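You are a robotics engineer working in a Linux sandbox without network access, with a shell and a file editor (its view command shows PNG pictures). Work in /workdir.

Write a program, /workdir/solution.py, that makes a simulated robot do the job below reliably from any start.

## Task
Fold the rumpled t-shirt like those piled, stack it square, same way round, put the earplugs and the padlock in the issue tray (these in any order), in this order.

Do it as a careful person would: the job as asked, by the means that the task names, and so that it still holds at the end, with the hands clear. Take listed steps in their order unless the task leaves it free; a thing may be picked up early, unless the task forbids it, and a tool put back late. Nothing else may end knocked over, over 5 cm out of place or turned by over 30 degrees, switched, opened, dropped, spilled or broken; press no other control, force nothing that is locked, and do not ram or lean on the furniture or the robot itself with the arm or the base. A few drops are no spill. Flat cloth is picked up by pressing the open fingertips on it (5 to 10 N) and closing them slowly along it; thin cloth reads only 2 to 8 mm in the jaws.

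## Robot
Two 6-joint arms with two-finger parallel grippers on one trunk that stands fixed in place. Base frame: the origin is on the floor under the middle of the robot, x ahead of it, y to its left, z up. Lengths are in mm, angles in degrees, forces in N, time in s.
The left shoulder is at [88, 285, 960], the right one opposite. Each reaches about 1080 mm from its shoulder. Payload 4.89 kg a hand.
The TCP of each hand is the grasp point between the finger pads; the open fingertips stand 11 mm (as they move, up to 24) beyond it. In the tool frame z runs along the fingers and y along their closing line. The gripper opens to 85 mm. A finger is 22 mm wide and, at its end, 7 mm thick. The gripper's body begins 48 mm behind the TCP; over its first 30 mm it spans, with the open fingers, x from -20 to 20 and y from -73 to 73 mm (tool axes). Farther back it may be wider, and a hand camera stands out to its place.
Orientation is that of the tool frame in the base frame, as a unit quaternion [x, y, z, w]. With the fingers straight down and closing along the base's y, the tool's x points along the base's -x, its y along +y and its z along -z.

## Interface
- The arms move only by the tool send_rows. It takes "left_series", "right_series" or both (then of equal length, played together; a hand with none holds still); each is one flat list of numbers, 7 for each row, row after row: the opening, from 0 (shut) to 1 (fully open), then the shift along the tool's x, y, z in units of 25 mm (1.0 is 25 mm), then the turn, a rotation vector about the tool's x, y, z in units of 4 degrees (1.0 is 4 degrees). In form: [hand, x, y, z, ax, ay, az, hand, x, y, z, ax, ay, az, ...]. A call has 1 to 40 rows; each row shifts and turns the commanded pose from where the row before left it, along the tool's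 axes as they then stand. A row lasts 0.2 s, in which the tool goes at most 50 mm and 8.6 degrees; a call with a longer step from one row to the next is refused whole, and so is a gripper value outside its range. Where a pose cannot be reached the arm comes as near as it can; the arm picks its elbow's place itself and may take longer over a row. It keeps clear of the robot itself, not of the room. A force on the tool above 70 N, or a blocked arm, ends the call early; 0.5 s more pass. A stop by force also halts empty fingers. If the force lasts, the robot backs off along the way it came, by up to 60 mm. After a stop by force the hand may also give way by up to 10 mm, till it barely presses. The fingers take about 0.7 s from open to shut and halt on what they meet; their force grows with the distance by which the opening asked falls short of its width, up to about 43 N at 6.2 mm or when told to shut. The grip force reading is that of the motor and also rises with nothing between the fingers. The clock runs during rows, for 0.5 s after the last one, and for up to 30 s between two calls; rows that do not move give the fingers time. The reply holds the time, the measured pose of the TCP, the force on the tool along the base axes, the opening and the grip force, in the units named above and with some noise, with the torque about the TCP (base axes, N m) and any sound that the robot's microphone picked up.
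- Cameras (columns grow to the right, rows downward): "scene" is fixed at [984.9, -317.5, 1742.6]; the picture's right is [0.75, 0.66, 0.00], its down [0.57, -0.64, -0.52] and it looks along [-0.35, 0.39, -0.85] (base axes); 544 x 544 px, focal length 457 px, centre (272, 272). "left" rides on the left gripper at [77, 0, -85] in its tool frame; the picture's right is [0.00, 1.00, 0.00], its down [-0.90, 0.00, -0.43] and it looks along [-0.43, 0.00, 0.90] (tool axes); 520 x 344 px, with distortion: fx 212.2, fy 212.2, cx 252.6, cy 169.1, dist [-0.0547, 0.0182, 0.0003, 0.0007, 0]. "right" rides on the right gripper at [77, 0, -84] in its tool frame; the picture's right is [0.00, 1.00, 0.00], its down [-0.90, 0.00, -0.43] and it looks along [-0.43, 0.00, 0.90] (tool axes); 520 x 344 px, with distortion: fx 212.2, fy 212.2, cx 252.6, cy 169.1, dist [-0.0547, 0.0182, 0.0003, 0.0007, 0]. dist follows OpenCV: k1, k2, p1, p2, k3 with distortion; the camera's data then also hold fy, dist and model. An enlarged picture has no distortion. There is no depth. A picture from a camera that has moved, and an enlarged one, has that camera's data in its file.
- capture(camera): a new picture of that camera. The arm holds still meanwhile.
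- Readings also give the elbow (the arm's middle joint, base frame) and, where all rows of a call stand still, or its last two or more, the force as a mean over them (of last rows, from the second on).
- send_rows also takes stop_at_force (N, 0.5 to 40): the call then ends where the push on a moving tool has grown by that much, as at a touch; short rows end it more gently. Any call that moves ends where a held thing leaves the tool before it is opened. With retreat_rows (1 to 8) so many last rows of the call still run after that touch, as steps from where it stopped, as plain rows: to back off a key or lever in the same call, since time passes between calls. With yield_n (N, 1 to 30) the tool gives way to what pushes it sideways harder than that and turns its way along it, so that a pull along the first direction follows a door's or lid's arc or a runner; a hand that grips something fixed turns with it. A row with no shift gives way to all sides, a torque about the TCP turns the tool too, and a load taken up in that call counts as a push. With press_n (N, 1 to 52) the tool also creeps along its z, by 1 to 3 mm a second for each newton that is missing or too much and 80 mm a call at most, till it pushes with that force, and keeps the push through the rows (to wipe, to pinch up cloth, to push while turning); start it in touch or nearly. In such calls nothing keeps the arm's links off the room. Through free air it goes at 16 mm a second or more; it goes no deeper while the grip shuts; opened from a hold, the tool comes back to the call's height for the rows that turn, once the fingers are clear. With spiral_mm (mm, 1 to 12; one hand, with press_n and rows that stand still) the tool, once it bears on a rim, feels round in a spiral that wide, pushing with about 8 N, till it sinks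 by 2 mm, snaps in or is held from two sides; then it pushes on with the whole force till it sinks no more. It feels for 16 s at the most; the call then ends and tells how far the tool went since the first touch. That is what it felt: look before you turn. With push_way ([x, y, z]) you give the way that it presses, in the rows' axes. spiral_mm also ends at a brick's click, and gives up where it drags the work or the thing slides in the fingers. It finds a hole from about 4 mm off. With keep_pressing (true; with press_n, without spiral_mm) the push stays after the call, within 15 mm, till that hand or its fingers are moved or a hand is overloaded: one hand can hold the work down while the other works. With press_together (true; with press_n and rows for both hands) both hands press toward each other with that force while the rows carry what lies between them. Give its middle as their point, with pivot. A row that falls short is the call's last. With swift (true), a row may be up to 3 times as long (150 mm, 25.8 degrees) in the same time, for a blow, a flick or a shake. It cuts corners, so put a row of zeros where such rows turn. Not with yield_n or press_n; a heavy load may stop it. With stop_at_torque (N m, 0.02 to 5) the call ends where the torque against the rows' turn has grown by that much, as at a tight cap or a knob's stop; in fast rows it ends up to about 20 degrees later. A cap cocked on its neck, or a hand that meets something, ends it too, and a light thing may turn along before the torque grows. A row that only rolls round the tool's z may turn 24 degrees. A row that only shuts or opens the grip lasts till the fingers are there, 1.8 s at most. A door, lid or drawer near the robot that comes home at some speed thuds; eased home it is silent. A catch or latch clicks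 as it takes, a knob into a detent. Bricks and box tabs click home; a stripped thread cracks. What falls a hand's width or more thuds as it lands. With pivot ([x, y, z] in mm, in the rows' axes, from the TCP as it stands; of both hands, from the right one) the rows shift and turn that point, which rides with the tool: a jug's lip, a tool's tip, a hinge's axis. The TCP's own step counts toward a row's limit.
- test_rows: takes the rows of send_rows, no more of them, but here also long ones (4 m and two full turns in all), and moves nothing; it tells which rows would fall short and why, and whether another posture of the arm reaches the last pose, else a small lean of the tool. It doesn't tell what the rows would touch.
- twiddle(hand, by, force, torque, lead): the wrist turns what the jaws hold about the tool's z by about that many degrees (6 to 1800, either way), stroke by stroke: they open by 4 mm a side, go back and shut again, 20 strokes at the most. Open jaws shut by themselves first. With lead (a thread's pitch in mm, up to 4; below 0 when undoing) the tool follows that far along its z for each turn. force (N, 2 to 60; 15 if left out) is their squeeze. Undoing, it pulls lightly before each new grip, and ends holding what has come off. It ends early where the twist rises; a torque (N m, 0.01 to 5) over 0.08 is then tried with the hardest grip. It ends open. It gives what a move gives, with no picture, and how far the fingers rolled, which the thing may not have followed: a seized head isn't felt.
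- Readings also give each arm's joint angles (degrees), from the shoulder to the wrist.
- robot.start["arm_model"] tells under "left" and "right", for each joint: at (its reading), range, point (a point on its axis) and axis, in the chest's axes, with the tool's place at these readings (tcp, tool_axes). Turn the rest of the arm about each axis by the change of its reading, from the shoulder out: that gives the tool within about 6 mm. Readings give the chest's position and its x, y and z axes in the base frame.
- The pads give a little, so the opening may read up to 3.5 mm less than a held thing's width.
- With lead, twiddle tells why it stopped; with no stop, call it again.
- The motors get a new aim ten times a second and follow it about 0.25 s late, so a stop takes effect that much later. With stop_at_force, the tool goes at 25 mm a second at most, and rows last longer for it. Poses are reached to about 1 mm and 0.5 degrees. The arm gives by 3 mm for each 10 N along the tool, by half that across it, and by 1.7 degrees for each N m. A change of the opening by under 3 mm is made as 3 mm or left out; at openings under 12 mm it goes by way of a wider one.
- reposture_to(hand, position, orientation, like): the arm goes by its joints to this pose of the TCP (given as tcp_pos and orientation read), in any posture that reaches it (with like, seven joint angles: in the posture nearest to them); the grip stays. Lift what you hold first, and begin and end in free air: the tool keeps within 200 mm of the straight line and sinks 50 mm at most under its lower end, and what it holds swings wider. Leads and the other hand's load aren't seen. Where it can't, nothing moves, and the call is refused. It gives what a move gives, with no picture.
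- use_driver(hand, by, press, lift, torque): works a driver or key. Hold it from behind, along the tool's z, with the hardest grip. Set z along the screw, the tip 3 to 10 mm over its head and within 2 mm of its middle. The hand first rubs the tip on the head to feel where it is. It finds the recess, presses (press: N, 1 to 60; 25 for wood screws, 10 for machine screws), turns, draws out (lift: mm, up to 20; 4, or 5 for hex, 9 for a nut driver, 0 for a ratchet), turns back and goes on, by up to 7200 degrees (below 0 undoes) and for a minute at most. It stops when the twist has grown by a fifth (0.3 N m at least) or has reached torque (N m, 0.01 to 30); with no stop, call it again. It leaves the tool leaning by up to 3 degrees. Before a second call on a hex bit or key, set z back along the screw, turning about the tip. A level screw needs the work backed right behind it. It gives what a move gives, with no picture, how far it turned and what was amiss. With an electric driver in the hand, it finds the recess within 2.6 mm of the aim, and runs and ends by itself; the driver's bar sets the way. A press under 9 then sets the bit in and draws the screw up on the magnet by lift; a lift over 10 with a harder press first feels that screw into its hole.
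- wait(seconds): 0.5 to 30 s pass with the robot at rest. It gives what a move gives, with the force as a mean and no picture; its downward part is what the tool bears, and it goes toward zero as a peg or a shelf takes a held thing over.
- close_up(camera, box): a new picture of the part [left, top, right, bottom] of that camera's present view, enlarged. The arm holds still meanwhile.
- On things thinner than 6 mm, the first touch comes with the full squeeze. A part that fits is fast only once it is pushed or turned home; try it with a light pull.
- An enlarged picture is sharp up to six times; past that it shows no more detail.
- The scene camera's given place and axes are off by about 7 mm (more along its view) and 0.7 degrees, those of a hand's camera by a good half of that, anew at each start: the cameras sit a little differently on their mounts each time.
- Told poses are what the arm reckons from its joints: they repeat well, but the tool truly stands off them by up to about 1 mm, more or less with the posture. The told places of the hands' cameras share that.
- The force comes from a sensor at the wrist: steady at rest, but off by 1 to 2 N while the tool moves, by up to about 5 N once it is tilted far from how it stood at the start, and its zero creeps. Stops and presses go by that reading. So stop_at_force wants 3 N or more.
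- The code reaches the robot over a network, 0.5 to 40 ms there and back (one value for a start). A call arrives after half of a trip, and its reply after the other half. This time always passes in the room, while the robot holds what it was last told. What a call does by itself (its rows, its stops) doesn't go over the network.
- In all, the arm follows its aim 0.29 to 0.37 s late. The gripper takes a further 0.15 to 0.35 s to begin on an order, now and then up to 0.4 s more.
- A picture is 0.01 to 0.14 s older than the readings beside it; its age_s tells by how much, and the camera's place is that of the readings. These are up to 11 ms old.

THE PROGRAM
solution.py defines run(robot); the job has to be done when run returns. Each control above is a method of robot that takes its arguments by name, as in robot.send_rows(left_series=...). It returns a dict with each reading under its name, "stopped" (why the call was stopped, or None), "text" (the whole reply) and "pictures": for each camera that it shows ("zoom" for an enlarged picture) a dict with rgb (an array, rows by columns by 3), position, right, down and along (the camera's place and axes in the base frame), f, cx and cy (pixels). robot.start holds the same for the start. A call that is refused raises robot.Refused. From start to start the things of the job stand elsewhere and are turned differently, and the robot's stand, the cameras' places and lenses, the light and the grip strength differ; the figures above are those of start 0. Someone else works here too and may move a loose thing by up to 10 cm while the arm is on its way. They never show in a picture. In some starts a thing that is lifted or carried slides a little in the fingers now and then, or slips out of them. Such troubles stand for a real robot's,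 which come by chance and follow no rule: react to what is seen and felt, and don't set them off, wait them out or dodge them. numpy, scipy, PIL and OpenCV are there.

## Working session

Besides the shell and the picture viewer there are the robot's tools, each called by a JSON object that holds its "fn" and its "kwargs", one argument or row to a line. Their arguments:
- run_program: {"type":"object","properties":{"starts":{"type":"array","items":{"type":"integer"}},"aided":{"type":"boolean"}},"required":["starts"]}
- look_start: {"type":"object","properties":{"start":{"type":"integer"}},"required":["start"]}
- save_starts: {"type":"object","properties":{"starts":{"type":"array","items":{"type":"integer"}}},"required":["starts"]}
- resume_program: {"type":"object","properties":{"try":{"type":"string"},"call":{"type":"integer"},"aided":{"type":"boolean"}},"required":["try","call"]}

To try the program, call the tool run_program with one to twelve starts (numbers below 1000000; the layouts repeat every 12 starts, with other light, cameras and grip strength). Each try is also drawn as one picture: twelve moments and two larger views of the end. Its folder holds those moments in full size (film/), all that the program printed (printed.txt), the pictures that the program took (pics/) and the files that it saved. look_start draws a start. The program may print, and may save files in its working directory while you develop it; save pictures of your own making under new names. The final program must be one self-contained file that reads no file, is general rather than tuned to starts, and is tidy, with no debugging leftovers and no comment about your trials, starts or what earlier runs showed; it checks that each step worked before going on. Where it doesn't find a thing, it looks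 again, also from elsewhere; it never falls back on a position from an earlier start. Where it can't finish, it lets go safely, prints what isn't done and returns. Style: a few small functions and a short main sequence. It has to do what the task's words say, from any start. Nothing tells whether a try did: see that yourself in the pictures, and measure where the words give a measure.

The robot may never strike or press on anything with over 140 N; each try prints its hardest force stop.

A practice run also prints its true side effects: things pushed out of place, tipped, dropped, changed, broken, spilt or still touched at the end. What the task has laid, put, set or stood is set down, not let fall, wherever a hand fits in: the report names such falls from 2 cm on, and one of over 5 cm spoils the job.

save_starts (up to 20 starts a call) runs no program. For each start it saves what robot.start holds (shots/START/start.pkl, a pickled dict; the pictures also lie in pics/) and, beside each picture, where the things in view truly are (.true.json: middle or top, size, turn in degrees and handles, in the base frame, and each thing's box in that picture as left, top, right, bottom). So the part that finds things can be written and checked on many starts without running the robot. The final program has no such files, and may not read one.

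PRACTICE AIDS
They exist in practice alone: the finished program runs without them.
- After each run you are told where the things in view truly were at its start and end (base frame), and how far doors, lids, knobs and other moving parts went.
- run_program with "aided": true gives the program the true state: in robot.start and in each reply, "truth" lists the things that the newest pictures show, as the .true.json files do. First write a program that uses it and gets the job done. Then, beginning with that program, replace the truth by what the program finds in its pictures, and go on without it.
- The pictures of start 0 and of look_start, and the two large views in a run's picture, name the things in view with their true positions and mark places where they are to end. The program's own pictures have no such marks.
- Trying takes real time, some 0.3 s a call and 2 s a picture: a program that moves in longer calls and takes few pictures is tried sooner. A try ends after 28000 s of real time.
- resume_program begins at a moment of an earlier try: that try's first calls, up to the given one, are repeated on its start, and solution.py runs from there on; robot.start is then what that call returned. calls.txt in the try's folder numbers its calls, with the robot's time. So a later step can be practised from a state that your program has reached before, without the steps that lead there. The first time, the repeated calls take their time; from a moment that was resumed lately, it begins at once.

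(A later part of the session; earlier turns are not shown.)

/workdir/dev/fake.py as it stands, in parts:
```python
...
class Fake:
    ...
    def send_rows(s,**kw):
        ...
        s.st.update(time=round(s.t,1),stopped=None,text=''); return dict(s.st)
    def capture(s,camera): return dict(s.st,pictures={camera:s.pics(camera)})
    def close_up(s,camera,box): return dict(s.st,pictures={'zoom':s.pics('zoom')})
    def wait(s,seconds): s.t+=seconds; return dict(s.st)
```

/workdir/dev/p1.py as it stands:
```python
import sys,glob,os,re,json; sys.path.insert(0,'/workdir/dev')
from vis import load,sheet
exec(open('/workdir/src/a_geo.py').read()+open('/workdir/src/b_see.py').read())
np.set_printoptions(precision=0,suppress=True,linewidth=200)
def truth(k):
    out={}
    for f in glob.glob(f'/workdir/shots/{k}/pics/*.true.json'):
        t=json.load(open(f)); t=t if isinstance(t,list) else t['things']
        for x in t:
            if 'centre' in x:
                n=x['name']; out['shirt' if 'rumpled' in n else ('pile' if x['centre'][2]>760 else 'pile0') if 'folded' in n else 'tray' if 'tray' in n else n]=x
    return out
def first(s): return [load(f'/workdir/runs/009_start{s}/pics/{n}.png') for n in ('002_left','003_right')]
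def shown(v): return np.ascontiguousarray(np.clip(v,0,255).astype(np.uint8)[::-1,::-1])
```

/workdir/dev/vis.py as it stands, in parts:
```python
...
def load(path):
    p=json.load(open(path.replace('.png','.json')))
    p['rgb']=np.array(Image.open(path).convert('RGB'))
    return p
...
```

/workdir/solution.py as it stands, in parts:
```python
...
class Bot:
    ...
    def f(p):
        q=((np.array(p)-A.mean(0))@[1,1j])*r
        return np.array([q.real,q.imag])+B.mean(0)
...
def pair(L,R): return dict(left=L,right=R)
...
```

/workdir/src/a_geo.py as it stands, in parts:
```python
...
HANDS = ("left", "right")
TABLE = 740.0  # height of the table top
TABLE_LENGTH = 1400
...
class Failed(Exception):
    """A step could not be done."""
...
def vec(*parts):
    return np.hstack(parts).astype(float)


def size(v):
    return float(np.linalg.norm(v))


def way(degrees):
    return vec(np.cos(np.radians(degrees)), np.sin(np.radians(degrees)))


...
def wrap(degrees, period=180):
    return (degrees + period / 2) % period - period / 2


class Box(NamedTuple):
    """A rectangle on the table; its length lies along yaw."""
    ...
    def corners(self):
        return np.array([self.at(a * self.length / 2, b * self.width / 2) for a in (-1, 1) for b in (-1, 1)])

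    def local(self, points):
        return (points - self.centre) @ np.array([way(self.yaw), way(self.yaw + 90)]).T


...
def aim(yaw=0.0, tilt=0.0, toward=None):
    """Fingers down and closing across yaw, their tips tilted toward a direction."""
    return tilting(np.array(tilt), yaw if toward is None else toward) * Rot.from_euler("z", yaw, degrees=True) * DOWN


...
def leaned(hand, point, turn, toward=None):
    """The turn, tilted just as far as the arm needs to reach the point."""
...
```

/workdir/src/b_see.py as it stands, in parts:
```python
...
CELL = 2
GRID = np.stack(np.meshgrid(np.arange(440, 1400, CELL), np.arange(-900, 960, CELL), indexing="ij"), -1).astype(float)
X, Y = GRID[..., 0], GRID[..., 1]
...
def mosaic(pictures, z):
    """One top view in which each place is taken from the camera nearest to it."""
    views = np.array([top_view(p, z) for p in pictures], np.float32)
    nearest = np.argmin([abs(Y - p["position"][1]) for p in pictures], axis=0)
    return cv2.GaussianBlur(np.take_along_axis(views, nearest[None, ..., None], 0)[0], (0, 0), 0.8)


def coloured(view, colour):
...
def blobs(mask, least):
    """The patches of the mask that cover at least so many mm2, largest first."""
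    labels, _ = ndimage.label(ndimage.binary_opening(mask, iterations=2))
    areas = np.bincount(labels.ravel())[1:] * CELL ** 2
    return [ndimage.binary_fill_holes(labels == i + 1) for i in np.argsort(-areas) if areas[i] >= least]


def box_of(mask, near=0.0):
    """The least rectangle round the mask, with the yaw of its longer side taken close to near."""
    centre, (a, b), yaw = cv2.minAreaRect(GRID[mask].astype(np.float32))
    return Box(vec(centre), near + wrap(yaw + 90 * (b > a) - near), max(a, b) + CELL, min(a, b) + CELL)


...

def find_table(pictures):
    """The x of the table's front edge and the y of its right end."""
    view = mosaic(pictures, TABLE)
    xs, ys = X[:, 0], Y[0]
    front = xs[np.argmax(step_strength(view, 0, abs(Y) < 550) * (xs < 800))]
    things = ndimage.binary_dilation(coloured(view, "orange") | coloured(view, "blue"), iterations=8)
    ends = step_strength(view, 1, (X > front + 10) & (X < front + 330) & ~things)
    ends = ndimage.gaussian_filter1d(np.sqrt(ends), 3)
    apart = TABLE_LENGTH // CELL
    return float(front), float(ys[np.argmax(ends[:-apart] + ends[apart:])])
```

View /workdir/pics/t.png

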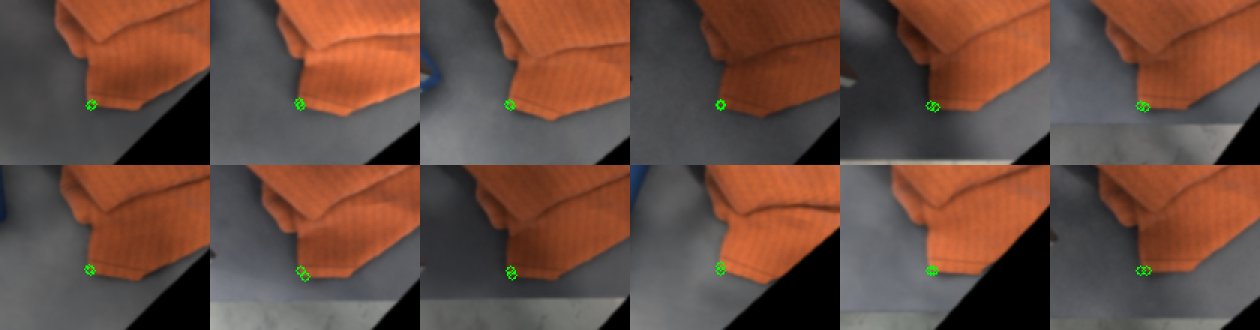

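```bash
cd /workdir && python - <<'E'
s=open('src/b_see.py').read()
s=s.replace('''def find_table(pictures):
    """The x of the table's front edge and the y of its right end."""''','''def find_table(pictures, pile):
    """The x of the table's front edge and the y of its right end, which lies beyond the pile."""''')
s=s.replace('''    apart = TABLE_LENGTH // CELL
    return float(front), float(ys[np.argmax(ends[:-apart] + ends[apart:])])
''','''    apart = TABLE_LENGTH // CELL
    both = (ends[:-apart] + ends[apart:]) * (ys[:-apart] < pile.corners()[:, 1].min() - 30)
    return float(front), float(ys[np.argmax(both)])


def find_pile(pictures, last=None, region=True):
    """The pile's outline, its yaw toward the collar: the squarest patch of cloth, or that nearest its last place."""
    patches = blobs(coloured(mosaic(pictures, TABLE + 24), "orange") & region, 60000)
    boxes = [box_of(patch, last.yaw if last else 0) for patch in patches]
    fills = [patch.sum() * CELL ** 2 / (box.length * box.width) for patch, box in zip(patches, boxes)]
    boxes = [(size(box.centre - last.centre) if last else -fill, box) for box, fill in zip(boxes, fills) if fill > 0.78]
    return min(boxes, key=lambda pair: pair[0])[1] if boxes else None


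def find_tray(pictures):
    patches = blobs(coloured(mosaic(pictures, TABLE + 30), "blue") & (X < 1200), 12000)
    return next((box for box in map(box_of, patches) if 170 < box.length < 250 and 120 < box.width < 200), None)


def find_item(pictures, colour, region):
    """The outline of the thing of that colour, its length toward the padlock's shackle."""
    view = mosaic(pictures, TABLE + 20)
    patches = blobs(ndimage.binary_closing(coloured(view, colour), iterations=2) & region, 500)
    box = next((box for box in map(box_of, patches) if box.length < 90 and box.width > 17), None)
    if box is None or colour != "red":
        return box
    grey = np.log(mosaic(pictures, TABLE + 11).mean(2) + 10)
    bare = (view.min(2) > 0) & ~ndimage.binary_dilation(view[..., 0] > 1.4 * view[..., 2], iterations=3)
    busy = np.hypot(*np.gradient(grey)) * bare

    def shackle(turn):
        along, across = np.moveaxis(box._replace(yaw=box.yaw + turn).local(GRID), 2, 0)
        return np.percentile(busy[(along > 26) & (along < 54) & (abs(across) < 17)], 60)

    return box._replace(yaw=box.yaw + max((0, 90, 180, 270), key=shackle))


def ends(mask, point, direction):
    """The two ends of the longest stretch of a line that lies in the mask."""
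    steps = np.arange(-900.0, 900.0)
    cells = (point + steps[:, None] * direction - GRID[0, 0]) / CELL
    labels, count = ndimage.label(ndimage.binary_closing(ndimage.map_coordinates(mask, cells.T, order=0), np.ones(25)))
    if not count:
        raise Failed("the shirt is not where it was laid")
    steps = steps[labels == 1 + np.argmax(np.bincount(labels)[1:])]
    return point + steps[0] * direction, point + steps[-1] * direction


def far_edge(mask, low, high):
    """A point on the mask's far edge between two y, and the edge's direction to the left."""
    points = np.array([(X[mask[:, j], j].max() + 1, Y[0, j]) for j in np.flatnonzero(mask.any(0)) if low < Y[0, j] < high])
    if len(points) < 60:
        raise Failed("the shirt shows no straight edge")
    dx, dy, x, y = cv2.fitLine(points.astype(np.float32), cv2.DIST_WELSCH, 5, 0.01, 0.01).ravel()
    return vec(x, y), vec(dx, dy) * np.sign(dy)
''')
open('src/b_see.py','w').write(s)
E
cat > src/c_move.py <<'E'
# ---------------------------------------------------------------- moving

class Pose(NamedTuple):
    """What is left out stays as it is."""
    point: np.ndarray = None
    turn: Rot = None
    opening: float = None


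def between(a, b, share):
    turn = a.turn * Rot.from_rotvec((a.turn.inv() * b.turn).as_rotvec() * share)
    return Pose(a.point + (b.point - a.point) * share, turn, a.opening + (b.opening - a.opening) * share)


def resampled(paths, step):
    """The hands' paths cut into rows of at most step mm, in time with each other."""
    rows = {hand: path[:1] for hand, path in paths.items()}
    for leg in zip(*(zip(path, path[1:]) for path in paths.values())):
        count = max(max(size(b.point - a.point) / step, np.degrees((a.turn.inv() * b.turn).magnitude()) / 8.4, 1) for a, b in leg)
        count = int(np.ceil(count - 1e-6))
        for hand, (a, b) in zip(paths, leg):
            rows[hand] += [between(a, b, i / count) for i in range(1, count + 1)]
    return rows


def smoothed(path, span):
    path = path[:1] * (span - 1) + path + path[-1:] * (span - 1)
    windows = (zip(*path[i:i + span]) for i in range(len(path) - span + 1))
    return [Pose(np.mean(points, 0), Rot.concatenate(turns).mean(), openings[-1]) for points, turns, openings in windows]


class Arms:
    """Moves the hands through poses in the base frame."""

    def __init__(self, robot):
        self.robot, self.reply = robot, robot.start
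        self.pose = {hand: Pose(opening=min(1.0, self.width(hand) / 85)) for hand in HANDS}
        self.wanted = {}  # each hand's turn before it was leaned for reach
        self.sync(HANDS)

    def width(self, hand):
        return self.reply[hand + "_gripper_width"]

    def at(self, hand):
        return self.pose[hand].point

    def sync(self, hands):
        for hand in hands:
            self.wanted[hand] = Rot.from_quat(self.reply[hand + "_orientation"])
            self.pose[hand] = Pose(vec(self.reply[hand + "_tcp_pos"]), self.wanted[hand], self.pose[hand].opening)

    def play(self, paths, **options):
        """Sends the poses as rows; tells whether a touch that was asked for ended them."""
        for first in range(0, max(map(len, paths.values())), 40):
            series = {}
            for hand, path in paths.items():
                rows = []
                for pose in path[first:first + 40]:
                    back = self.pose[hand].turn.inv()
                    rows += [pose.opening, *back.apply(pose.point - self.at(hand)) / 25, *(back * pose.turn).as_rotvec(degrees=True) / 4]
                    self.pose[hand] = pose
                series[hand + "_series"] = [float(number) for number in rows]
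            self.reply = self.robot.send_rows(**series, **options)
            note_reply(self.reply, options)  #dev
            stopped = self.reply["stopped"]
            short = max(size(self.at(hand) - self.reply[hand + "_tcp_pos"]) for hand in paths) > 18
            if stopped or short or "press_n" in options:
                self.sync(paths)
            if stopped and "stop_at_force" in options:
                return True
            if stopped or (short and "press_n" not in options):
                raise Failed(stopped or "a pose is out of reach")
        return False

    def go(self, step=48, smooth=1, **options):
        """Takes left= and right=, a pose or a list of them; step is the mm to a row."""
        paths = {}
        for hand in [hand for hand in HANDS if hand in options]:
            goals = options.pop(hand)
            path = [self.pose[hand]._replace(turn=self.wanted[hand])]
            for goal in goals if isinstance(goals, list) else [goals]:
                path.append(Pose(*(old if new is None else new for old, new in zip(path[-1], goal))))
            paths[hand], self.wanted[hand] = path, path[-1].turn
        for hand, path in resampled(paths, step).items():
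            rows = smoothed(path, smooth)[1:]
            paths[hand] = [self.pose[hand]] + [row._replace(turn=leaned(hand, row.point, row.turn)) for row in rows]
        return self.play({hand: path[1:] for hand, path in resampled(paths, 49).items()}, **options)

    def shift(self, step=48, **options):
        """Like go, but left= and right= are shifts from where the hands are."""
        return self.go(step, **{key: Pose(self.at(key) + value) if key in HANDS else value for key, value in options.items()})

    def lower(self, hand, z, force=4):
        """Lowers the hand to z; tells whether it touched something on the way."""
        return self.go(5, stop_at_force=force, **{hand: Pose(vec(self.at(hand)[:2], z))})

    def release(self, hands=HANDS, opening=0.4, rise=70):
        self.go(**{hand: Pose(opening=opening) for hand in hands})
        self.shift(25, **{hand: vec(0, 0, rise) for hand in hands})

    def capture(self, hand):
        self.reply = self.robot.capture(camera=hand)
        note_reply(self.reply)  #dev
        return self.reply["pictures"][hand]

    def look(self, left=330, right=-330):
        """Pictures of the table from above, taken at these y."""
        places = {"left": left, "right": right}
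        self.go(**{hand: [Pose(vec(self.at(hand)[:2], max(self.at(hand)[2], TABLE + 150))),
                          Pose(vec(690, y, TABLE + 515), aim(0, 5), 1)] for hand, y in places.items()})
        self.sync(HANDS)
        return [self.capture(hand) for hand in HANDS]

    def search(self, find, what, left=330, right=-330):
        """Looks, from other places too, until find gives something."""
        for aside in (0, 120, -120):
            found = find(self.look(left + aside, right + aside))
            if found is not None:
                return found
        raise Failed(f"{what} cannot be seen")

    def pinch(self, spots, opening=0.5, slide=(0, 0), above=45):
        """Presses the open fingertips on the cloth and shuts them; spots gives each hand a place and a turn."""
        self.go(**{hand: [Pose(vec(place, TABLE + 130), turn, opening), Pose(vec(place, TABLE + above))] for hand, (place, turn) in spots.items()})
        for hand in spots:
            self.lower(hand, TABLE + 8)
        note(self, "touch")  #dev
        shares = [(1 / 3, opening), (2 / 3, opening), (1, opening)] * bool(np.any(slide)) + [(1, 0)]
        self.play({hand: [Pose(self.at(hand) + share * vec(slide, 0), self.pose[hand].turn, wide) for share, wide in shares]
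                   for hand in spots}, press_n=7)
        note(self, "shut")  #dev
        self.check_hold(spots)

    def check_hold(self, hands=HANDS, least=1.0):
        for hand in hands:
            if self.width(hand) < least:
                raise Failed(f"the {hand} hand holds nothing")

    def stretch(self, extra):
        """Pulls the cloth between the hands taut; returns its length."""
        out = self.at("left") - self.at("right")
        out /= size(out)
        self.shift(5, left=60 * out, right=-60 * out, stop_at_force=4)
        self.shift(left=extra / 2 * out, right=-extra / 2 * out)
        note(self, "taut")  #dev
        self.check_hold()
        return size(self.at("left") - self.at("right"))


E
cat > src/d_things.py <<'E'
# ---------------------------------------------------------------- the rigid things

ITEMS = {"earplugs": "yellow", "padlock": "red"}
PILE_HEIGHT = 39
SIDE_GRIP = 125  # from the pile's middle toward its lower end


def tried(times, arms, step, *arguments):
    """Does the step again where it fails, letting go in between."""
    for left in reversed(range(times)):
        try:
            return step(*arguments)
        except Failed as trouble:
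            note(arms, f"FAILED {step.__name__}: {trouble}")  #dev
            let_go(arms)
            if not left:
                raise


def let_go(arms):
    """Sets down what the hands hold, opens them and lifts them clear."""
    holding = [hand for hand in HANDS if arms.pose[hand].opening < 0.05 and arms.width(hand) > 1]
    if holding:
        arms.go(25, **{hand: Pose(vec(arms.at(hand)[:2], min(arms.at(hand)[2], TABLE + 100))) for hand in holding})
        for hand in holding:
            arms.lower(hand, TABLE + 30)
    arms.go(**{hand: Pose(opening=max(arms.pose[hand].opening, arms.width(hand) / 85 + 0.2, 0.4)) if arms.width(hand) < 68 else Pose() for hand in HANDS})
    arms.go(25, **{hand: Pose(vec(arms.at(hand)[:2], max(arms.at(hand)[2], TABLE + 150))) for hand in HANDS})


class Bench:
    """The table, where the pile and the tray belong, and where the work is done."""

    def __init__(self, arms):
        self.arms = arms
        self.pile = self.pile_home = arms.search(find_pile, "the pile")
        self.front, self.end = find_table(arms.look(), self.pile)
        self.tray_home = self.tray()
        self.collar = float(np.clip(self.end + 955, 415, 455))  # y of the collar while the shirt is folded
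        self.top = (X > self.front - 10) & (X < 1300) & (Y > self.end - 30) & (Y < self.end + TABLE_LENGTH + 30)

    def tray(self):
        return self.arms.search(find_tray, "the tray")

    def item(self, name):
        return self.arms.search(lambda pictures: find_item(pictures, ITEMS[name], self.top), "the " + name)

    def see_pile(self, region=True):
        y = min(self.pile.centre[1], -60)
        self.pile = self.arms.search(lambda pictures: find_pile(pictures, self.pile, region & self.top), "the pile", 380, y)
        note(self.arms, f"pile {self.pile}")  #dev
        return self.pile

    def shirt(self, z=TABLE + 4, left=380, right=-160):
        """The mask of the cloth on the table that is not the pile."""
        along, across = np.moveaxis(abs(self.pile.local(GRID)), 2, 0)
        free = self.top & (X > self.front + 4) & ((along > self.pile.length / 2 + 20) | (across > self.pile.width / 2 + 14))
        return self.arms.search(lambda pictures: next(iter(blobs(coloured(mosaic(pictures, z), "orange") & free, 30000)), None),
                                "the shirt", left, right)


def slide_tray(bench, goal):
    """Takes the tray by its left wall and slides it to the goal."""
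    arms = bench.arms
    for _ in range(3):
        tray = bench.tray()
        note(arms, f"tray {tray} goal {goal}")  #dev
        if size(tray.centre - goal.centre) < 18 and abs(tray.yaw - goal.yaw) < 8:
            return tray
        wall = tray.width / 2 - 6
        arms.go(left=[Pose(vec(tray.at(0, wall), TABLE + 150), aim(tray.yaw), 0.45), Pose(vec(tray.at(0, wall), TABLE + 68))])
        if not arms.lower("left", TABLE + 37):
            arms.go(left=Pose(opening=0))
            note(arms, "tray gripped")  #dev
            arms.go(28, 3, left=Pose(vec(goal.at(0, wall), TABLE + 38), aim(goal.yaw)))
        arms.release(["left"], 0.35)
    raise Failed("the tray does not go to its place")


def move_item(bench, name, goal, yaw, floor=TABLE):
    """Carries the item low over the table and sets it down with its length along yaw."""
    arms, item = bench.arms, bench.item(name)
    for height in (190, 130, 130, 130):
        turn = 60 + wrap(item.yaw - 60)
        arms.go(right=Pose(vec(item.centre, TABLE + height), aim(turn), 0.75))
        seen = find_item([arms.capture("right")], ITEMS[name], bench.top)
        note(arms, f"{name} {item} seen {seen}")  #dev
        settled = seen is not None and height < 190 and size(seen.centre - item.centre) < 8 and abs(wrap(seen.yaw - item.yaw)) < 15
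        item = seen or bench.item(name)
        if settled:
            break
    turn += wrap(item.yaw - turn)
    arms.go(right=[Pose(vec(item.centre, TABLE + 100), aim(turn), 0.75), Pose(vec(item.centre, TABLE + 50))])
    if arms.lower("right", TABLE + 27, 6):
        raise Failed(f"the fingers met something at the {name}")
    arms.go(right=Pose(opening=0))
    note(arms, "gripped")  #dev
    arms.check_hold(["right"], 15)
    arms.go(36, 2, right=[Pose(vec(item.centre, TABLE + 72)), Pose(vec(goal, TABLE + 72), aim(yaw))])
    arms.check_hold(["right"], 15)
    arms.lower("right", floor + 26)
    note(arms, "set down")  #dev
    arms.release(["right"], arms.width("right") / 85 + 0.18)


def park_items(bench):
    """Sets the items by the front edge at the right, clear of the shirt and of the pile's ways."""
    names = sorted(ITEMS, key=lambda name: bench.item(name).centre[1])
    for name, y in zip(names, (bench.collar - 925, bench.collar - 830)):
        place = bench.item(name).centre
        if place[0] > bench.front + 62 or place[1] > y + 12:
            tried(3, bench.arms, move_item, bench, name, vec(bench.front + 40, y), 90)


def drag_pile(bench, goal):
    """Presses on the pile and drags it, without turning it, until its middle is at the goal."""
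    arms = bench.arms
    for _ in range(3):
        pile = bench.see_pile()
        shift = goal - pile.centre
        if size(shift) < 18:
            return
        spot = pile.at(min(-30, 930 - pile.centre[0]))
        arms.go(right=[Pose(vec(spot, TABLE + 150), aim(), 1), Pose(vec(spot, TABLE + PILE_HEIGHT + 30))])
        if arms.lower("right", TABLE + PILE_HEIGHT - 5):
            start, count = arms.pose["right"], int(size(shift) / 16) + 1
            arms.play({"right": [start._replace(point=start.point + vec(shift, 0) * max(i, 0) / count) for i in range(-2, count + 1)]}, press_n=10)
            note(arms, "dragged")  #dev
            bench.pile = pile._replace(centre=goal)
    raise Failed("the pile does not follow")


def turn_pile(bench, goal):
    """Holds the pile between the hands by its long sides and slides it to the goal, a Box."""
    arms, pile = bench.arms, bench.pile
    sides = {"left": (1, 15), "right": (-1, 0)}
    places = {hand: pile.at(-SIDE_GRIP, side * (pile.width / 2 + 27)) for hand, (side, _) in sides.items()}
    arms.go(**{hand: [Pose(vec(places[hand], TABLE + 160), aim(pile.yaw - 90, tilt), 0.6), Pose(vec(places[hand], TABLE + 85))]
               for hand, (_, tilt) in sides.items()})
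    if arms.go(5, stop_at_force=5, **{hand: Pose(vec(places[hand], TABLE + 28)) for hand in HANDS}):
        raise Failed("the fingers met something beside the pile")
    arms.play({hand: [arms.pose[hand]] * 8 for hand in HANDS}, press_n=6, press_together=True)
    note(arms, "squeezed")  #dev
    middle = (arms.at("left") + arms.at("right"))[:2] / 2
    half = size(arms.at("left") - arms.at("right")) / 2
    if half < pile.width / 2 - 15 or half > pile.width / 2 + 22:
        raise Failed("the pile is not between the hands")
    start = pile._replace(centre=middle + SIDE_GRIP * way(pile.yaw))
    paths = {hand: [] for hand in HANDS}
    for share in (1 - np.cos(np.linspace(0, np.pi, 37)[1:])) / 2:
        now = start._replace(centre=start.centre + share * (goal.centre - start.centre), yaw=start.yaw + share * (goal.yaw - start.yaw))
        for hand, (side, tilt) in sides.items():
            point = vec(now.at(-SIDE_GRIP, side * half), TABLE + 28)
            paths[hand].append(Pose(point, leaned(hand, point, aim(now.yaw - 90, tilt)), 0.6))
    arms.play(paths, press_n=6, press_together=True)
    note(arms, "turned")  #dev
    bench.pile = pile._replace(centre=goal.centre, yaw=goal.yaw)
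    out = vec(12 * way(goal.yaw + 90), 0)
    arms.shift(left=out, right=-out)
    arms.shift(25, left=vec(0, 0, 100), right=vec(0, 0, 100))


def push_pile(bench, goal):
    """Pushes the pile by the middle of its sides, first across and then along, until its middle is at the goal."""
    arms = bench.arms
    for _ in range(5):
        pile = bench.see_pile()
        along, across = pile.local(goal)
        if abs(across) < 16 and -30 < along < 16:
            return
        sideways = abs(across) >= 16
        toward = pile.yaw + (90 * np.sign(across) if sideways else 0)
        depth, distance = (pile.width, abs(across)) if sideways else (pile.length, along)
        start = pile.centre - (depth / 2 + 30) * way(toward)
        arms.go(right=[Pose(vec(start, TABLE + 160), aim(toward, 6), 0.85), Pose(vec(start, TABLE + 75))])
        if not arms.lower("right", TABLE + 23, 5):
            arms.shift(14, right=vec((distance + 22) * way(toward), 0))
            note(arms, "pushed")  #dev
            arms.shift(right=vec(-15 * way(toward), 0))
            bench.pile = pile._replace(centre=pile.centre + distance * way(toward))
    raise Failed("the pile does not go back to its place")


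def fill_tray(bench):
    """Brings the tray within the right hand's reach, sets both items in it and takes it back."""
    arms = bench.arms
    near = vec(bench.front + 120, max(10, bench.pile.corners()[:, 1].max() + 105))
    try:
        slide_tray(bench, bench.tray_home._replace(centre=near, yaw=0))
        for name, along in zip(ITEMS, (45, -45)):
            for _ in range(4):
                tray = bench.tray()
                if (abs(tray.local(bench.item(name).centre)) < (tray.length / 2 - 15, tray.width / 2 - 15)).all():
                    break
                tried(3, arms, move_item, bench, name, tray.at(along), tray.yaw + 90, TABLE + 4)
            else:
                raise Failed(f"the {name} did not stay in the tray")
    finally:
        slide_tray(bench, bench.tray_home)


E
cat > src/z_dev.py <<'E'
import time, traceback
T0=time.time(); THINGS={}; CALLS=[0]
np.set_printoptions(precision=0,suppress=True,linewidth=200)
def log(*a):
    with open('log.txt','a') as f: print(*a,file=f)
def note_reply(rep,options={}):
    CALLS[0]+=1
    for t in rep.get('truth') or []:
        if 'centre' not in t: continue
        n=t['name']; THINGS['shirt' if 'rumpled' in n or 'own_corners' in t else ('pile' if t['centre'][2]>760 else 'pile0') if 'folded' in n else 'tray' if 'tray' in n else n]=t
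    if rep.get('stopped') and 'as was asked' not in rep['stopped']: log('  stopped:',rep['stopped'][:160])
    extra=[l[:220] for l in rep.get('text','').split('\n') if l and not l.startswith(('left_','right_','chest','time','stopped','stops so far','truth')) and 'joints allow' not in l]
    if options is not None and extra and 'pictures' in rep and not rep['pictures'] and len(extra)<6: log('  text:',extra)
def note(arms,tag):
    L=arms.reply; i=lambda v:np.round(v).astype(int).tolist()
    import re
    tag=re.sub(r'(\d\.\d)\d+',r'\1',tag.replace('array','').replace('np.float64','').replace('Box',''))
    log(f"#{CALLS[0]} t={L['time']} w={time.time()-T0:.0f} {tag}",*([] if '(' in tag else [f"| {h[0]} {i(L[h+'_tcp_pos'])} F{i(L[h+'_contact_force'])} w{L[h+'_gripper_width']} g{L[h+'_gripper_force']}" for h in HANDS]))
def truth(tag,*names):
    i=lambda v:np.round(v).astype(int).tolist()
    for n in names or ('shirt',):
        t=THINGS.get(n)
        if t is None: continue
        if n=='shirt': log('   ',tag,'own',i(t['own_corners']),'neck',i(t['neck']),'open',t['lies_open'],'top',t['top_z'])
        else: log('   ',tag,n,i(t['centre']),t['yaw'])
def snap(arms,camera='scene',box=None):
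    note_reply(arms.robot.close_up(camera=camera,box=[float(b) for b in box]) if box else arms.robot.capture(camera=camera),None)
CENT={0:(859,139),1:(867,0),2:(821,0),3:(771,103),4:(777,-17),5:(726,194),6:(846,115),7:(792,136),8:(728,80),9:(886,98),10:(855,205),11:(774,-9)}
LAYOUT=[0]
def variant(*options,by=1): return options[(LAYOUT[0]//by)%len(options)]
_run=run
def run(robot):
    note_reply(robot.start,None)
    if 'shirt' in THINGS: LAYOUT[0]=min(CENT,key=lambda k:np.hypot(*(np.array(CENT[k])-THINGS['shirt']['centre'][:2])))
    log('layout',LAYOUT[0])
    try: _run(robot)
    except Exception: log(traceback.format_exc()); print('error')
    truth('end',*THINGS)
E
cat > /tmp/rigid_main.py <<'E'
def run(robot):
    arms=Arms(robot); bench=Bench(arms); note(arms,f"bench ({bench.front} {bench.end} {bench.collar}) {bench.pile}")
    park_items(bench); truth('parked','earplugs','padlock')
    slide_tray(bench,bench.tray_home._replace(centre=vec(bench.tray_home.centre[0],bench.collar+125),yaw=0)); truth('aside','tray')
    m=bench.shirt(); pts=GRID[m]; tip=pts[np.argmin(pts[:,1])]
    arms.pinch({'left':(tip+[0,110],aim(0))},.6,above=70)
    arms.go(left=[Pose(vec(tip+[0,200],1000)),Pose(vec(1000,420,1000)),Pose(vec(1040,330,860))]); arms.release(['left'])
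    lane=min(bench.pile_home.centre[0],bench.front+290)
    drag_pile(bench,vec(lane,bench.collar-620)); truth('staged','pile','pile0')
    turn_pile(bench,bench.pile._replace(centre=vec(bench.front+165,bench.collar-590),yaw=90)); bench.see_pile(); truth('turned','pile','pile0')
    turn_pile(bench,bench.pile_home._replace(centre=vec(lane,max(bench.pile_home.centre[1],-300)))); bench.see_pile(); truth('back','pile','pile0')
    push_pile(bench,bench.pile_home.centre); truth('home','pile','pile0')
    fill_tray(bench); note(arms,'done')
E
cat src/a_geo.py src/b_see.py src/c_move.py src/d_things.py /tmp/rigid_main.py src/z_dev.py > solution.py
cat > /tmp/t3.py <<'E'
exec(open('/workdir/dev/p1.py').read())
for s in range(12,24):
    P=first(s); T=truth(s%12); pile=find_pile(P); f,e=find_table(P,pile); top=(X>f-10)&(Y>e-30)
    a,b=find_item(P,'yellow',top),find_item(P,'red',top); t=T['padlock']
    print(s,f,e,round(pile.yaw),find_tray(P) is not None,round(wrap(a.yaw-T['earplugs']['yaw'])),'padlock',b and (round(wrap(b.yaw-t['yaw']-90,360)),b.centre-(np.array(t['centre'][:2])-17*way(t['yaw']+90))))
E
time python /tmp/t3.py
```

```text
12 622.0 -602.0 9 True 1 padlock (1, array([-1., -2.]))
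13 670.0 -754.0 0 True -2 padlock (-2, array([3., 2.]))
14 620.0 -750.0 -7 True 1 padlock (-2, array([7., 8.]))
15 576.0 -648.0 4 True 0 padlock (-1, array([7., 1.]))
16 570.0 -754.0 12 True 1 padlock (32, array([ 4., 15.]))
17 572.0 -542.0 -1 True 0 padlock (4, array([3., 4.]))
18 618.0 -646.0 -4 True 0 padlock (-1, array([-1.,  2.]))
19 618.0 -594.0 4 True 0 padlock (-6, array([-3.,  6.]))
20 572.0 -650.0 0 True 0 padlock (-2, array([-1.,  2.]))
21 676.0 -650.0 9 True -1 padlock (0, array([ 5., -2.]))
22 672.0 -546.0 3 True 1 padlock (0, array([-2.,  3.]))
23 570.0 -756.0 13 True 0 padlock (2, array([-1., -3.]))
real	0m9.148s
user	0m8.634s
sys	0m0.929s
```

```bash
cd /workdir && cat > dev/dry.py <<'E'
import sys,os; sys.path.insert(0,'/workdir/dev'); os.chdir('/tmp')
from fake import Fake
from vis import load
src=open('/workdir/solution.py').read()
def setup(k=7,s=19,idx=('002','003')):
    if os.path.exists('log.txt'): os.remove('log.txt')
    G={}; exec(src,G)
    state={'idx':idx}
    r=Fake(k,lambda c:load(f"/workdir/runs/009_start{s}/pics/{state['idx'][c=='right']}_{'right' if c=='right' else 'left'}.png"))
    return G,r,state
def attempt(f,*a):
    import traceback
    try: return f(*a)
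    except Exception as e: print(f.__name__,'->',repr(e) if type(e).__name__=='Failed' else traceback.format_exc())
E
python - <<'E'
exec(open('/workdir/dev/dry.py').read())
G,r,st=setup(); globals().update(G)
arms=Arms(r); bench=Bench(arms)
attempt(park_items,bench); attempt(slide_tray,bench,bench.tray_home._replace(centre=vec(800,100),yaw=0)); attempt(drag_pile,bench,vec(900,-200))
bench.pile=bench.pile._replace(width=316)
attempt(turn_pile,bench,bench.pile._replace(centre=vec(780,-170),yaw=90)); bench.pile=bench.pile_home; attempt(push_pile,bench,vec(900,-500)); attempt(fill_tray,bench); attempt(bench.shirt); attempt(let_go,arms)
print(open('/tmp/log.txt').read()[:1500]); print(r.t)
E
```

```text
park_items -> Failed('the right hand holds nothing')
slide_tray -> Failed('the tray does not go to its place')
drag_pile -> Failed('the pile does not follow')
turn_pile -> Failed('the pile is not between the hands')
push_pile -> Failed('the pile does not go back to its place')
fill_tray -> Failed('the tray does not go to its place')
#23 t=10.0 w=2 padlock (centre=([ 681., -332.]), yaw=270.0, length=48.0, width=46.0) seen (centre=([ 681., -332.]), yaw=270.0, length=48.0, width=46.0)
#25 t=10.9 w=2 padlock (centre=([ 681., -332.]), yaw=270.0, length=48.0, width=46.0) seen (centre=([ 681., -332.]), yaw=270.0, length=48.0, width=46.0)
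#28 t=14.2 w=2 gripped | l [690, 330, 1255] F[0, 0, 0] w85.0 g0.0 | r [681, -332, 767] F[0, 0, 0] w3 g0.0
#28 t=14.2 w=2 FAILED move_item: the right hand holds nothing | l [690, 330, 1255] F[0, 0, 0] w85.0 g0.0 | r [681, -332, 767] F[0, 0, 0] w3 g0.0
#37 t=23.4 w=2 padlock (centre=([ 681., -332.]), yaw=270.0, length=48.0, width=46.0) seen (centre=([ 681., -332.]), yaw=270.0, length=48.0, width=46.0)
#39 t=24.3 w=2 padlock (centre=([ 681., -332.]), yaw=270.0, length=48.0, width=46.0) seen (centre=([ 681., -332.]), yaw=270.0, length=48.0, width=46.0)
#42 t=27.6 w=2 gripped | l [690, 330, 1255] F[0, 0, 0] w85.0 g0.0 | r [681, -332, 767] F[0, 0, 0] w3 g0.0
#42 t=27.6 w=2 FAILED move_item: the right hand holds nothing | l [690, 330, 1255] F[0, 0, 0] w85.0 g0.0 | r [681, -332, 767] F[0, 0, 0] w3 g0.0
#51 t=36.8 w=3 padlock (centre=([ 681., -332.]), yaw=270.0, length=48.0, width=46.0) seen (centre=([ 681., -332.]), yaw=270.0, length=48.0, width=46.0)
#53 t=37.7 w=3 padlock (centre=([ 681., -332.]), yaw=270.0, length=48.0, width=46.0) seen (centre=([ 681., -332.]), yaw=270.0, length=48.0, width=46.0)
#56 t=41.0 w=3 gripped | l [690, 330, 1255] F[0, 0, 0] w85.0 g0.0 | r [681, -332, 767]
235.29999999999984
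```

{"fn": "run_program", "kwargs": {
  "starts": [24,25,28,29,33,34],
  "aided": true
}}

```text
start 24: the program ran to its end; ended at 5 s after 9 calls; force stops 0; side effects: none; picture: runs/010_start24/film.png
truly, at the start (base frame, mm): rumpled orange t-shirt middle [859.0, 139.0, 759.0], its own corners (two of the hem, then the upper outer ends) [[758.0, 264.0, 743.0], [861.0, 79.0, 755.0], [821.0, 199.0, 741.0], [827.0, 369.0, 741.0]], the middle of its top edge [894.0, 227.0, 742.0], 26% lying open; earplugs middle [666.0, -253.0, 751.0], turned -71.0 degrees; issue tray top [812.0, 546.0, 744.0], turned -70.0 degrees; padlock middle [685.0, -85.0, 750.0], turned 17.0 degrees
truly, at the end (base frame, mm): rumpled orange t-shirt middle [859.0, 139.0, 759.0], its own corners (two of the hem, then the upper outer ends) [[758.0, 264.0, 743.0], [861.0, 79.0, 755.0], [821.0, 199.0, 741.0], [827.0, 369.0, 741.0]], the middle of its top edge [894.0, 227.0, 742.0], 26% lying open; earplugs middle [666.0, -253.0, 751.0], turned -71.0 degrees; issue tray top [812.0, 546.0, 744.0], turned -70.0 degrees; padlock middle [685.0, -85.0, 750.0], turned 17.0 degrees
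error

start 25: the program ran to its end; ended at 5 s after 9 calls; force stops 0; side effects: none; picture: runs/010_start25/film.png
truly, at the start (base frame, mm): rumpled orange t-shirt middle [867.0, 0.0, 759.0], its own corners (two of the hem, then the upper outer ends) [[783.0, 136.0, 743.0], [863.0, -60.0, 755.0], [837.0, 64.0, 741.0], [865.0, 232.0, 741.0]], the middle of its top edge [913.0, 83.0, 742.0], 25% lying open; earplugs middle [752.0, -313.0, 751.0], turned -88.0 degrees; issue tray top [941.0, 336.0, 744.0], turned -92.0 degrees; padlock middle [712.0, -486.0, 750.0], turned -170.0 degrees
truly, at the end (base frame, mm): rumpled orange t-shirt middle [867.0, 0.0, 759.0], its own corners (two of the hem, then the upper outer ends) [[783.0, 136.0, 743.0], [863.0, -60.0, 755.0], [837.0, 64.0, 741.0], [865.0, 232.0, 741.0]], the middle of its top edge [913.0, 83.0, 742.0], 25% lying open; earplugs middle [752.0, -313.0, 751.0], turned -88.0 degrees; issue tray top [941.0, 336.0, 744.0], turned -92.0 degrees; padlock middle [712.0, -486.0, 750.0], turned -170.0 degrees
error

start 28: the program ran to its end; ended at 5 s after 9 calls; force stops 0; side effects: none; picture: runs/010_start28/film.png
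truly, at the start (base frame, mm): rumpled orange t-shirt middle [777.0, -17.0, 759.0], its own corners (two of the hem, then the upper outer ends) [[667.0, 100.0, 743.0], [784.0, -77.0, 755.0], [735.0, 40.0, 741.0], [729.0, 210.0, 741.0]], the middle of its top edge [805.0, 73.0, 742.0], 26% lying open; earplugs middle [643.0, -306.0, 751.0], turned -99.0 degrees; issue tray top [751.0, 359.0, 744.0], turned -60.0 degrees; padlock middle [640.0, -533.0, 750.0], turned -169.0 degrees; issue tray middle [751.0, 359.0, 757.0], turned -60.0 degrees
truly, at the end (base frame, mm): rumpled orange t-shirt middle [777.0, -17.0, 759.0], its own corners (two of the hem, then the upper outer ends) [[667.0, 100.0, 743.0], [784.0, -77.0, 755.0], [735.0, 40.0, 741.0], [729.0, 210.0, 741.0]], the middle of its top edge [805.0, 73.0, 742.0], 26% lying open; earplugs middle [643.0, -306.0, 751.0], turned -99.0 degrees; issue tray top [751.0, 359.0, 744.0], turned -60.0 degrees; padlock middle [640.0, -533.0, 750.0], turned -169.0 degrees
error

start 29: the program ran to its end; ended at 5 s after 9 calls; force stops 0; side effects: none; picture: runs/010_start29/film.png
truly, at the start (base frame, mm): rumpled orange t-shirt middle [726.0, 194.0, 759.0], its own corners (two of the hem, then the upper outer ends) [[620.0, 313.0, 743.0], [732.0, 133.0, 755.0], [686.0, 252.0, 741.0], [685.0, 422.0, 741.0]], the middle of its top edge [757.0, 283.0, 742.0], 26% lying open; earplugs middle [621.0, -187.0, 751.0], turned -90.0 degrees; issue tray top [769.0, 557.0, 744.0], turned -72.0 degrees; padlock middle [619.0, -295.0, 750.0], turned -178.0 degrees; issue tray middle [769.0, 557.0, 757.0], turned -72.0 degrees; folded orange t-shirt middle [860.0, -294.0, 769.0], turned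 -92.0 degrees
truly, at the end (base frame, mm): rumpled orange t-shirt middle [726.0, 194.0, 759.0], its own corners (two of the hem, then the upper outer ends) [[620.0, 313.0, 743.0], [732.0, 133.0, 755.0], [686.0, 252.0, 741.0], [685.0, 422.0, 741.0]], the middle of its top edge [757.0, 283.0, 742.0], 26% lying open; earplugs middle [621.0, -187.0, 751.0], turned -90.0 degrees; issue tray top [769.0, 557.0, 744.0], turned -72.0 degrees; padlock middle [619.0, -295.0, 750.0], turned -178.0 degrees
error

start 33: the program ran to its end; ended at 5 s after 9 calls; force stops 0; side effects: none; picture: runs/010_start33/film.png
truly, at the start (base frame, mm): rumpled orange t-shirt middle [886.0, 98.0, 759.0], its own corners (two of the hem, then the upper outer ends) [[816.0, 242.0, 743.0], [876.0, 39.0, 755.0], [863.0, 165.0, 741.0], [908.0, 330.0, 741.0]], the middle of its top edge [940.0, 176.0, 742.0], 25% lying open; earplugs middle [723.0, -282.0, 751.0], turned -74.0 degrees; issue tray top [895.0, 442.0, 744.0], turned -113.0 degrees; padlock middle [725.0, -446.0, 750.0], turned -173.0 degrees
truly, at the end (base frame, mm): rumpled orange t-shirt middle [886.0, 98.0, 759.0], its own corners (two of the hem, then the upper outer ends) [[816.0, 242.0, 743.0], [876.0, 39.0, 755.0], [863.0, 165.0, 741.0], [908.0, 330.0, 741.0]], the middle of its top edge [940.0, 176.0, 742.0], 25% lying open; earplugs middle [723.0, -282.0, 751.0], turned -74.0 degrees; issue tray top [895.0, 442.0, 744.0], turned -113.0 degrees; padlock middle [725.0, -446.0, 750.0], turned -173.0 degrees
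error

start 34: the program ran to its end; ended at 5 s after 9 calls; force stops 0; side effects: none; picture: runs/010_start34/film.png
truly, at the start (base frame, mm): rumpled orange t-shirt middle [855.0, 205.0, 759.0], its own corners (two of the hem, then the upper outer ends) [[749.0, 325.0, 743.0], [860.0, 144.0, 755.0], [815.0, 263.0, 741.0], [814.0, 433.0, 741.0]], the middle of its top edge [887.0, 294.0, 742.0], 26% lying open; earplugs middle [745.0, -109.0, 751.0], turned -113.0 degrees; issue tray top [832.0, 600.0, 744.0], turned -64.0 degrees; padlock middle [762.0, -294.0, 750.0], turned 169.0 degrees
truly, at the end (base frame, mm): rumpled orange t-shirt middle [855.0, 205.0, 759.0], its own corners (two of the hem, then the upper outer ends) [[749.0, 325.0, 743.0], [860.0, 144.0, 755.0], [815.0, 263.0, 741.0], [814.0, 433.0, 741.0]], the middle of its top edge [887.0, 294.0, 742.0], 26% lying open; earplugs middle [745.0, -109.0, 751.0], turned -113.0 degrees; issue tray top [832.0, 600.0, 744.0], turned -64.0 degrees; padlock middle [762.0, -294.0, 750.0], turned 169.0 degrees
error
```

```bash
cd /workdir && cat runs/010_start24/log.txt
```

```text
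layout 0
Traceback (most recent call last):
  File "solution.py", line 619, in run
    try: _run(robot)
         ~~~~^^^^^^^
  File "solution.py", line 572, in run
    arms=Arms(robot); bench=Bench(arms); note(arms,f"bench ({bench.front} {bench.end} {bench.collar}) {bench.pile}")
                                         ~~~~^^^^^^^^^^^^^^^^^^^^^^^^^^^^^^^^^^^^^^^^^^^^^^^^^^^^^^^^^^^^^^^^^^^^^^^
  File "solution.py", line 601, in note
    log(f"#{CALLS[0]} t={L['time']} w={time.time()-T0:.0f} {tag}",*([] if '(' in tag else [f"| {h[0]} {i(L[h+'_tcp_pos'])} F{i(L[h+'_contact_force'])} w{L[h+'_gripper_width']} g{L[h+'_gripper_force']}" for h in HANDS]))
                         ~^^^^^^^^
KeyError: 'time'

    end own [[758, 264, 743], [861, 79, 755], [821, 199, 741], [827, 369, 741]] neck [894, 227, 742] open 0.26 top 804.0
    end earplugs [666, -253, 751] -71.0
    end padlock [685, -85, 750] 17.0
```

```bash
cd /workdir && python - <<'E'
s=open('src/c_move.py').read()
s=s.replace('''        self.reply = self.robot.capture(camera=hand)
        note_reply(self.reply)  #dev
        return self.reply["pictures"][hand]''','''        reply = self.robot.capture(camera=hand)
        note_reply(reply)  #dev
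        return reply["pictures"][hand]''')
open('src/c_move.py','w').write(s)
s=open('dev/fake.py').read()
s=s.replace("return dict(s.st,pictures={camera:s.pics(camera)})","return dict(pictures={camera:s.pics(camera)},text='')").replace("return dict(s.st,pictures={'zoom':s.pics('zoom')})","return dict(pictures={'zoom':s.pics('zoom')},text='')")
open('dev/fake.py','w').write(s)
E
cat src/a_geo.py src/b_see.py src/c_move.py src/d_things.py /tmp/rigid_main.py src/z_dev.py > solution.py
```

```text
(no output)
```

{"fn": "run_program", "kwargs": {
  "starts": [25,28,29,34],
  "aided": true
}}

```text
start 25: the program ran to its end; ended at 101 s after 77 calls; force stops 0; side effects: shirt pile was pushed out of place; picture: runs/011_start25/film.png
truly, at the start (base frame, mm): rumpled orange t-shirt middle [867.0, 0.0, 759.0], its own corners (two of the hem, then the upper outer ends) [[783.0, 136.0, 743.0], [863.0, -60.0, 755.0], [837.0, 64.0, 741.0], [865.0, 232.0, 741.0]], the middle of its top edge [913.0, 83.0, 742.0], 25% lying open; earplugs middle [752.0, -313.0, 751.0], turned -88.0 degrees; issue tray top [941.0, 336.0, 744.0], turned -92.0 degrees; padlock middle [712.0, -486.0, 750.0], turned -170.0 degrees
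truly, at the end (base frame, mm): rumpled orange t-shirt middle [1002.0, 333.0, 769.0], its own corners (two of the hem, then the upper outer ends) [[860.0, 295.0, 749.0], [956.0, 286.0, 777.0], [936.0, 189.0, 776.0], [924.0, 346.0, 741.0]], the middle of its top edge [988.0, 194.0, 749.0], 17% lying open; earplugs middle [711.0, -414.0, 751.0], turned -89.0 degrees; issue tray top [944.0, 544.0, 744.0], turned -90.0 degrees; padlock middle [712.0, -526.0, 750.0], turned -180.0 degrees; folded orange t-shirt middle [943.0, -216.0, 769.0], turned -90.0 degrees; folded orange t-shirt middle [961.0, -224.0, 749.0], turned -93.0 degrees
error

start 28: the program ran to its end; ended at 124 s after 85 calls; force stops 0; side effects: shirt pile was pushed out of place; picture: runs/011_start28/film.png
truly, at the start (base frame, mm): rumpled orange t-shirt middle [777.0, -17.0, 759.0], its own corners (two of the hem, then the upper outer ends) [[667.0, 100.0, 743.0], [784.0, -77.0, 755.0], [735.0, 40.0, 741.0], [729.0, 210.0, 741.0]], the middle of its top edge [805.0, 73.0, 742.0], 26% lying open; earplugs middle [643.0, -306.0, 751.0], turned -99.0 degrees; issue tray top [751.0, 359.0, 744.0], turned -60.0 degrees; padlock middle [640.0, -533.0, 750.0], turned -169.0 degrees; issue tray middle [751.0, 359.0, 757.0], turned -60.0 degrees
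truly, at the end (base frame, mm): rumpled orange t-shirt middle [988.0, 331.0, 775.0], its own corners (two of the hem, then the upper outer ends) [[948.0, 226.0, 760.0], [1069.0, 390.0, 775.0], [1008.0, 211.0, 746.0], [816.0, 295.0, 741.0]], the middle of its top edge [958.0, 278.0, 743.0], 16% lying open; issue tray top [749.0, 538.0, 744.0], turned -90.0 degrees; folded orange t-shirt middle [733.0, -163.0, 769.0], turned 0.0 degrees; folded orange t-shirt middle [737.0, -148.0, 749.0], turned -1.0 degrees
error

start 29: the program ran to its end; ended at 122 s after 89 calls; force stops 0; side effects: shirt pile was pushed out of place; picture: runs/011_start29/film.png
truly, at the start (base frame, mm): rumpled orange t-shirt middle [726.0, 194.0, 759.0], its own corners (two of the hem, then the upper outer ends) [[620.0, 313.0, 743.0], [732.0, 133.0, 755.0], [686.0, 252.0, 741.0], [685.0, 422.0, 741.0]], the middle of its top edge [757.0, 283.0, 742.0], 26% lying open; earplugs middle [621.0, -187.0, 751.0], turned -90.0 degrees; issue tray top [769.0, 557.0, 744.0], turned -72.0 degrees; padlock middle [619.0, -295.0, 750.0], turned -178.0 degrees; issue tray middle [769.0, 557.0, 757.0], turned -72.0 degrees; folded orange t-shirt middle [860.0, -294.0, 769.0], turned -92.0 degrees
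truly, at the end (base frame, mm): rumpled orange t-shirt middle [960.0, 369.0, 774.0], its own corners (two of the hem, then the upper outer ends) [[948.0, 255.0, 742.0], [1010.0, 361.0, 745.0], [895.0, 288.0, 744.0], [714.0, 385.0, 743.0]], the middle of its top edge [889.0, 356.0, 741.0], 19% lying open; issue tray top [770.0, 540.0, 744.0], turned -90.0 degrees; padlock middle [608.0, -523.0, 750.0], turned 180.0 degrees; folded orange t-shirt middle [730.0, -159.0, 769.0], turned 1.0 degrees; folded orange t-shirt middle [736.0, -141.0, 749.0], turned -1.0 degrees
error

start 34: the program ran to its end; ended at 121 s after 85 calls; force stops 0; side effects: shirt pile was pushed out of place; picture: runs/011_start34/film.png
truly, at the start (base frame, mm): rumpled orange t-shirt middle [855.0, 205.0, 759.0], its own corners (two of the hem, then the upper outer ends) [[749.0, 325.0, 743.0], [860.0, 144.0, 755.0], [815.0, 263.0, 741.0], [814.0, 433.0, 741.0]], the middle of its top edge [887.0, 294.0, 742.0], 26% lying open; earplugs middle [745.0, -109.0, 751.0], turned -113.0 degrees; issue tray top [832.0, 600.0, 744.0], turned -64.0 degrees; padlock middle [762.0, -294.0, 750.0], turned 169.0 degrees
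truly, at the end (base frame, mm): rumpled orange t-shirt middle [983.0, 343.0, 772.0], its own corners (two of the hem, then the upper outer ends) [[920.0, 220.0, 746.0], [1054.0, 317.0, 745.0], [918.0, 268.0, 741.0], [804.0, 423.0, 741.0]], the middle of its top edge [932.0, 335.0, 741.0], 17% lying open; earplugs middle [704.0, -413.0, 751.0], turned -90.0 degrees; issue tray top [835.0, 539.0, 744.0], turned -90.0 degrees; padlock middle [706.0, -526.0, 750.0], turned -180.0 degrees; folded orange t-shirt middle [827.0, -164.0, 769.0], turned 1.0 degrees; folded orange t-shirt middle [833.0, -148.0, 749.0], turned 0.0 degrees
error
```

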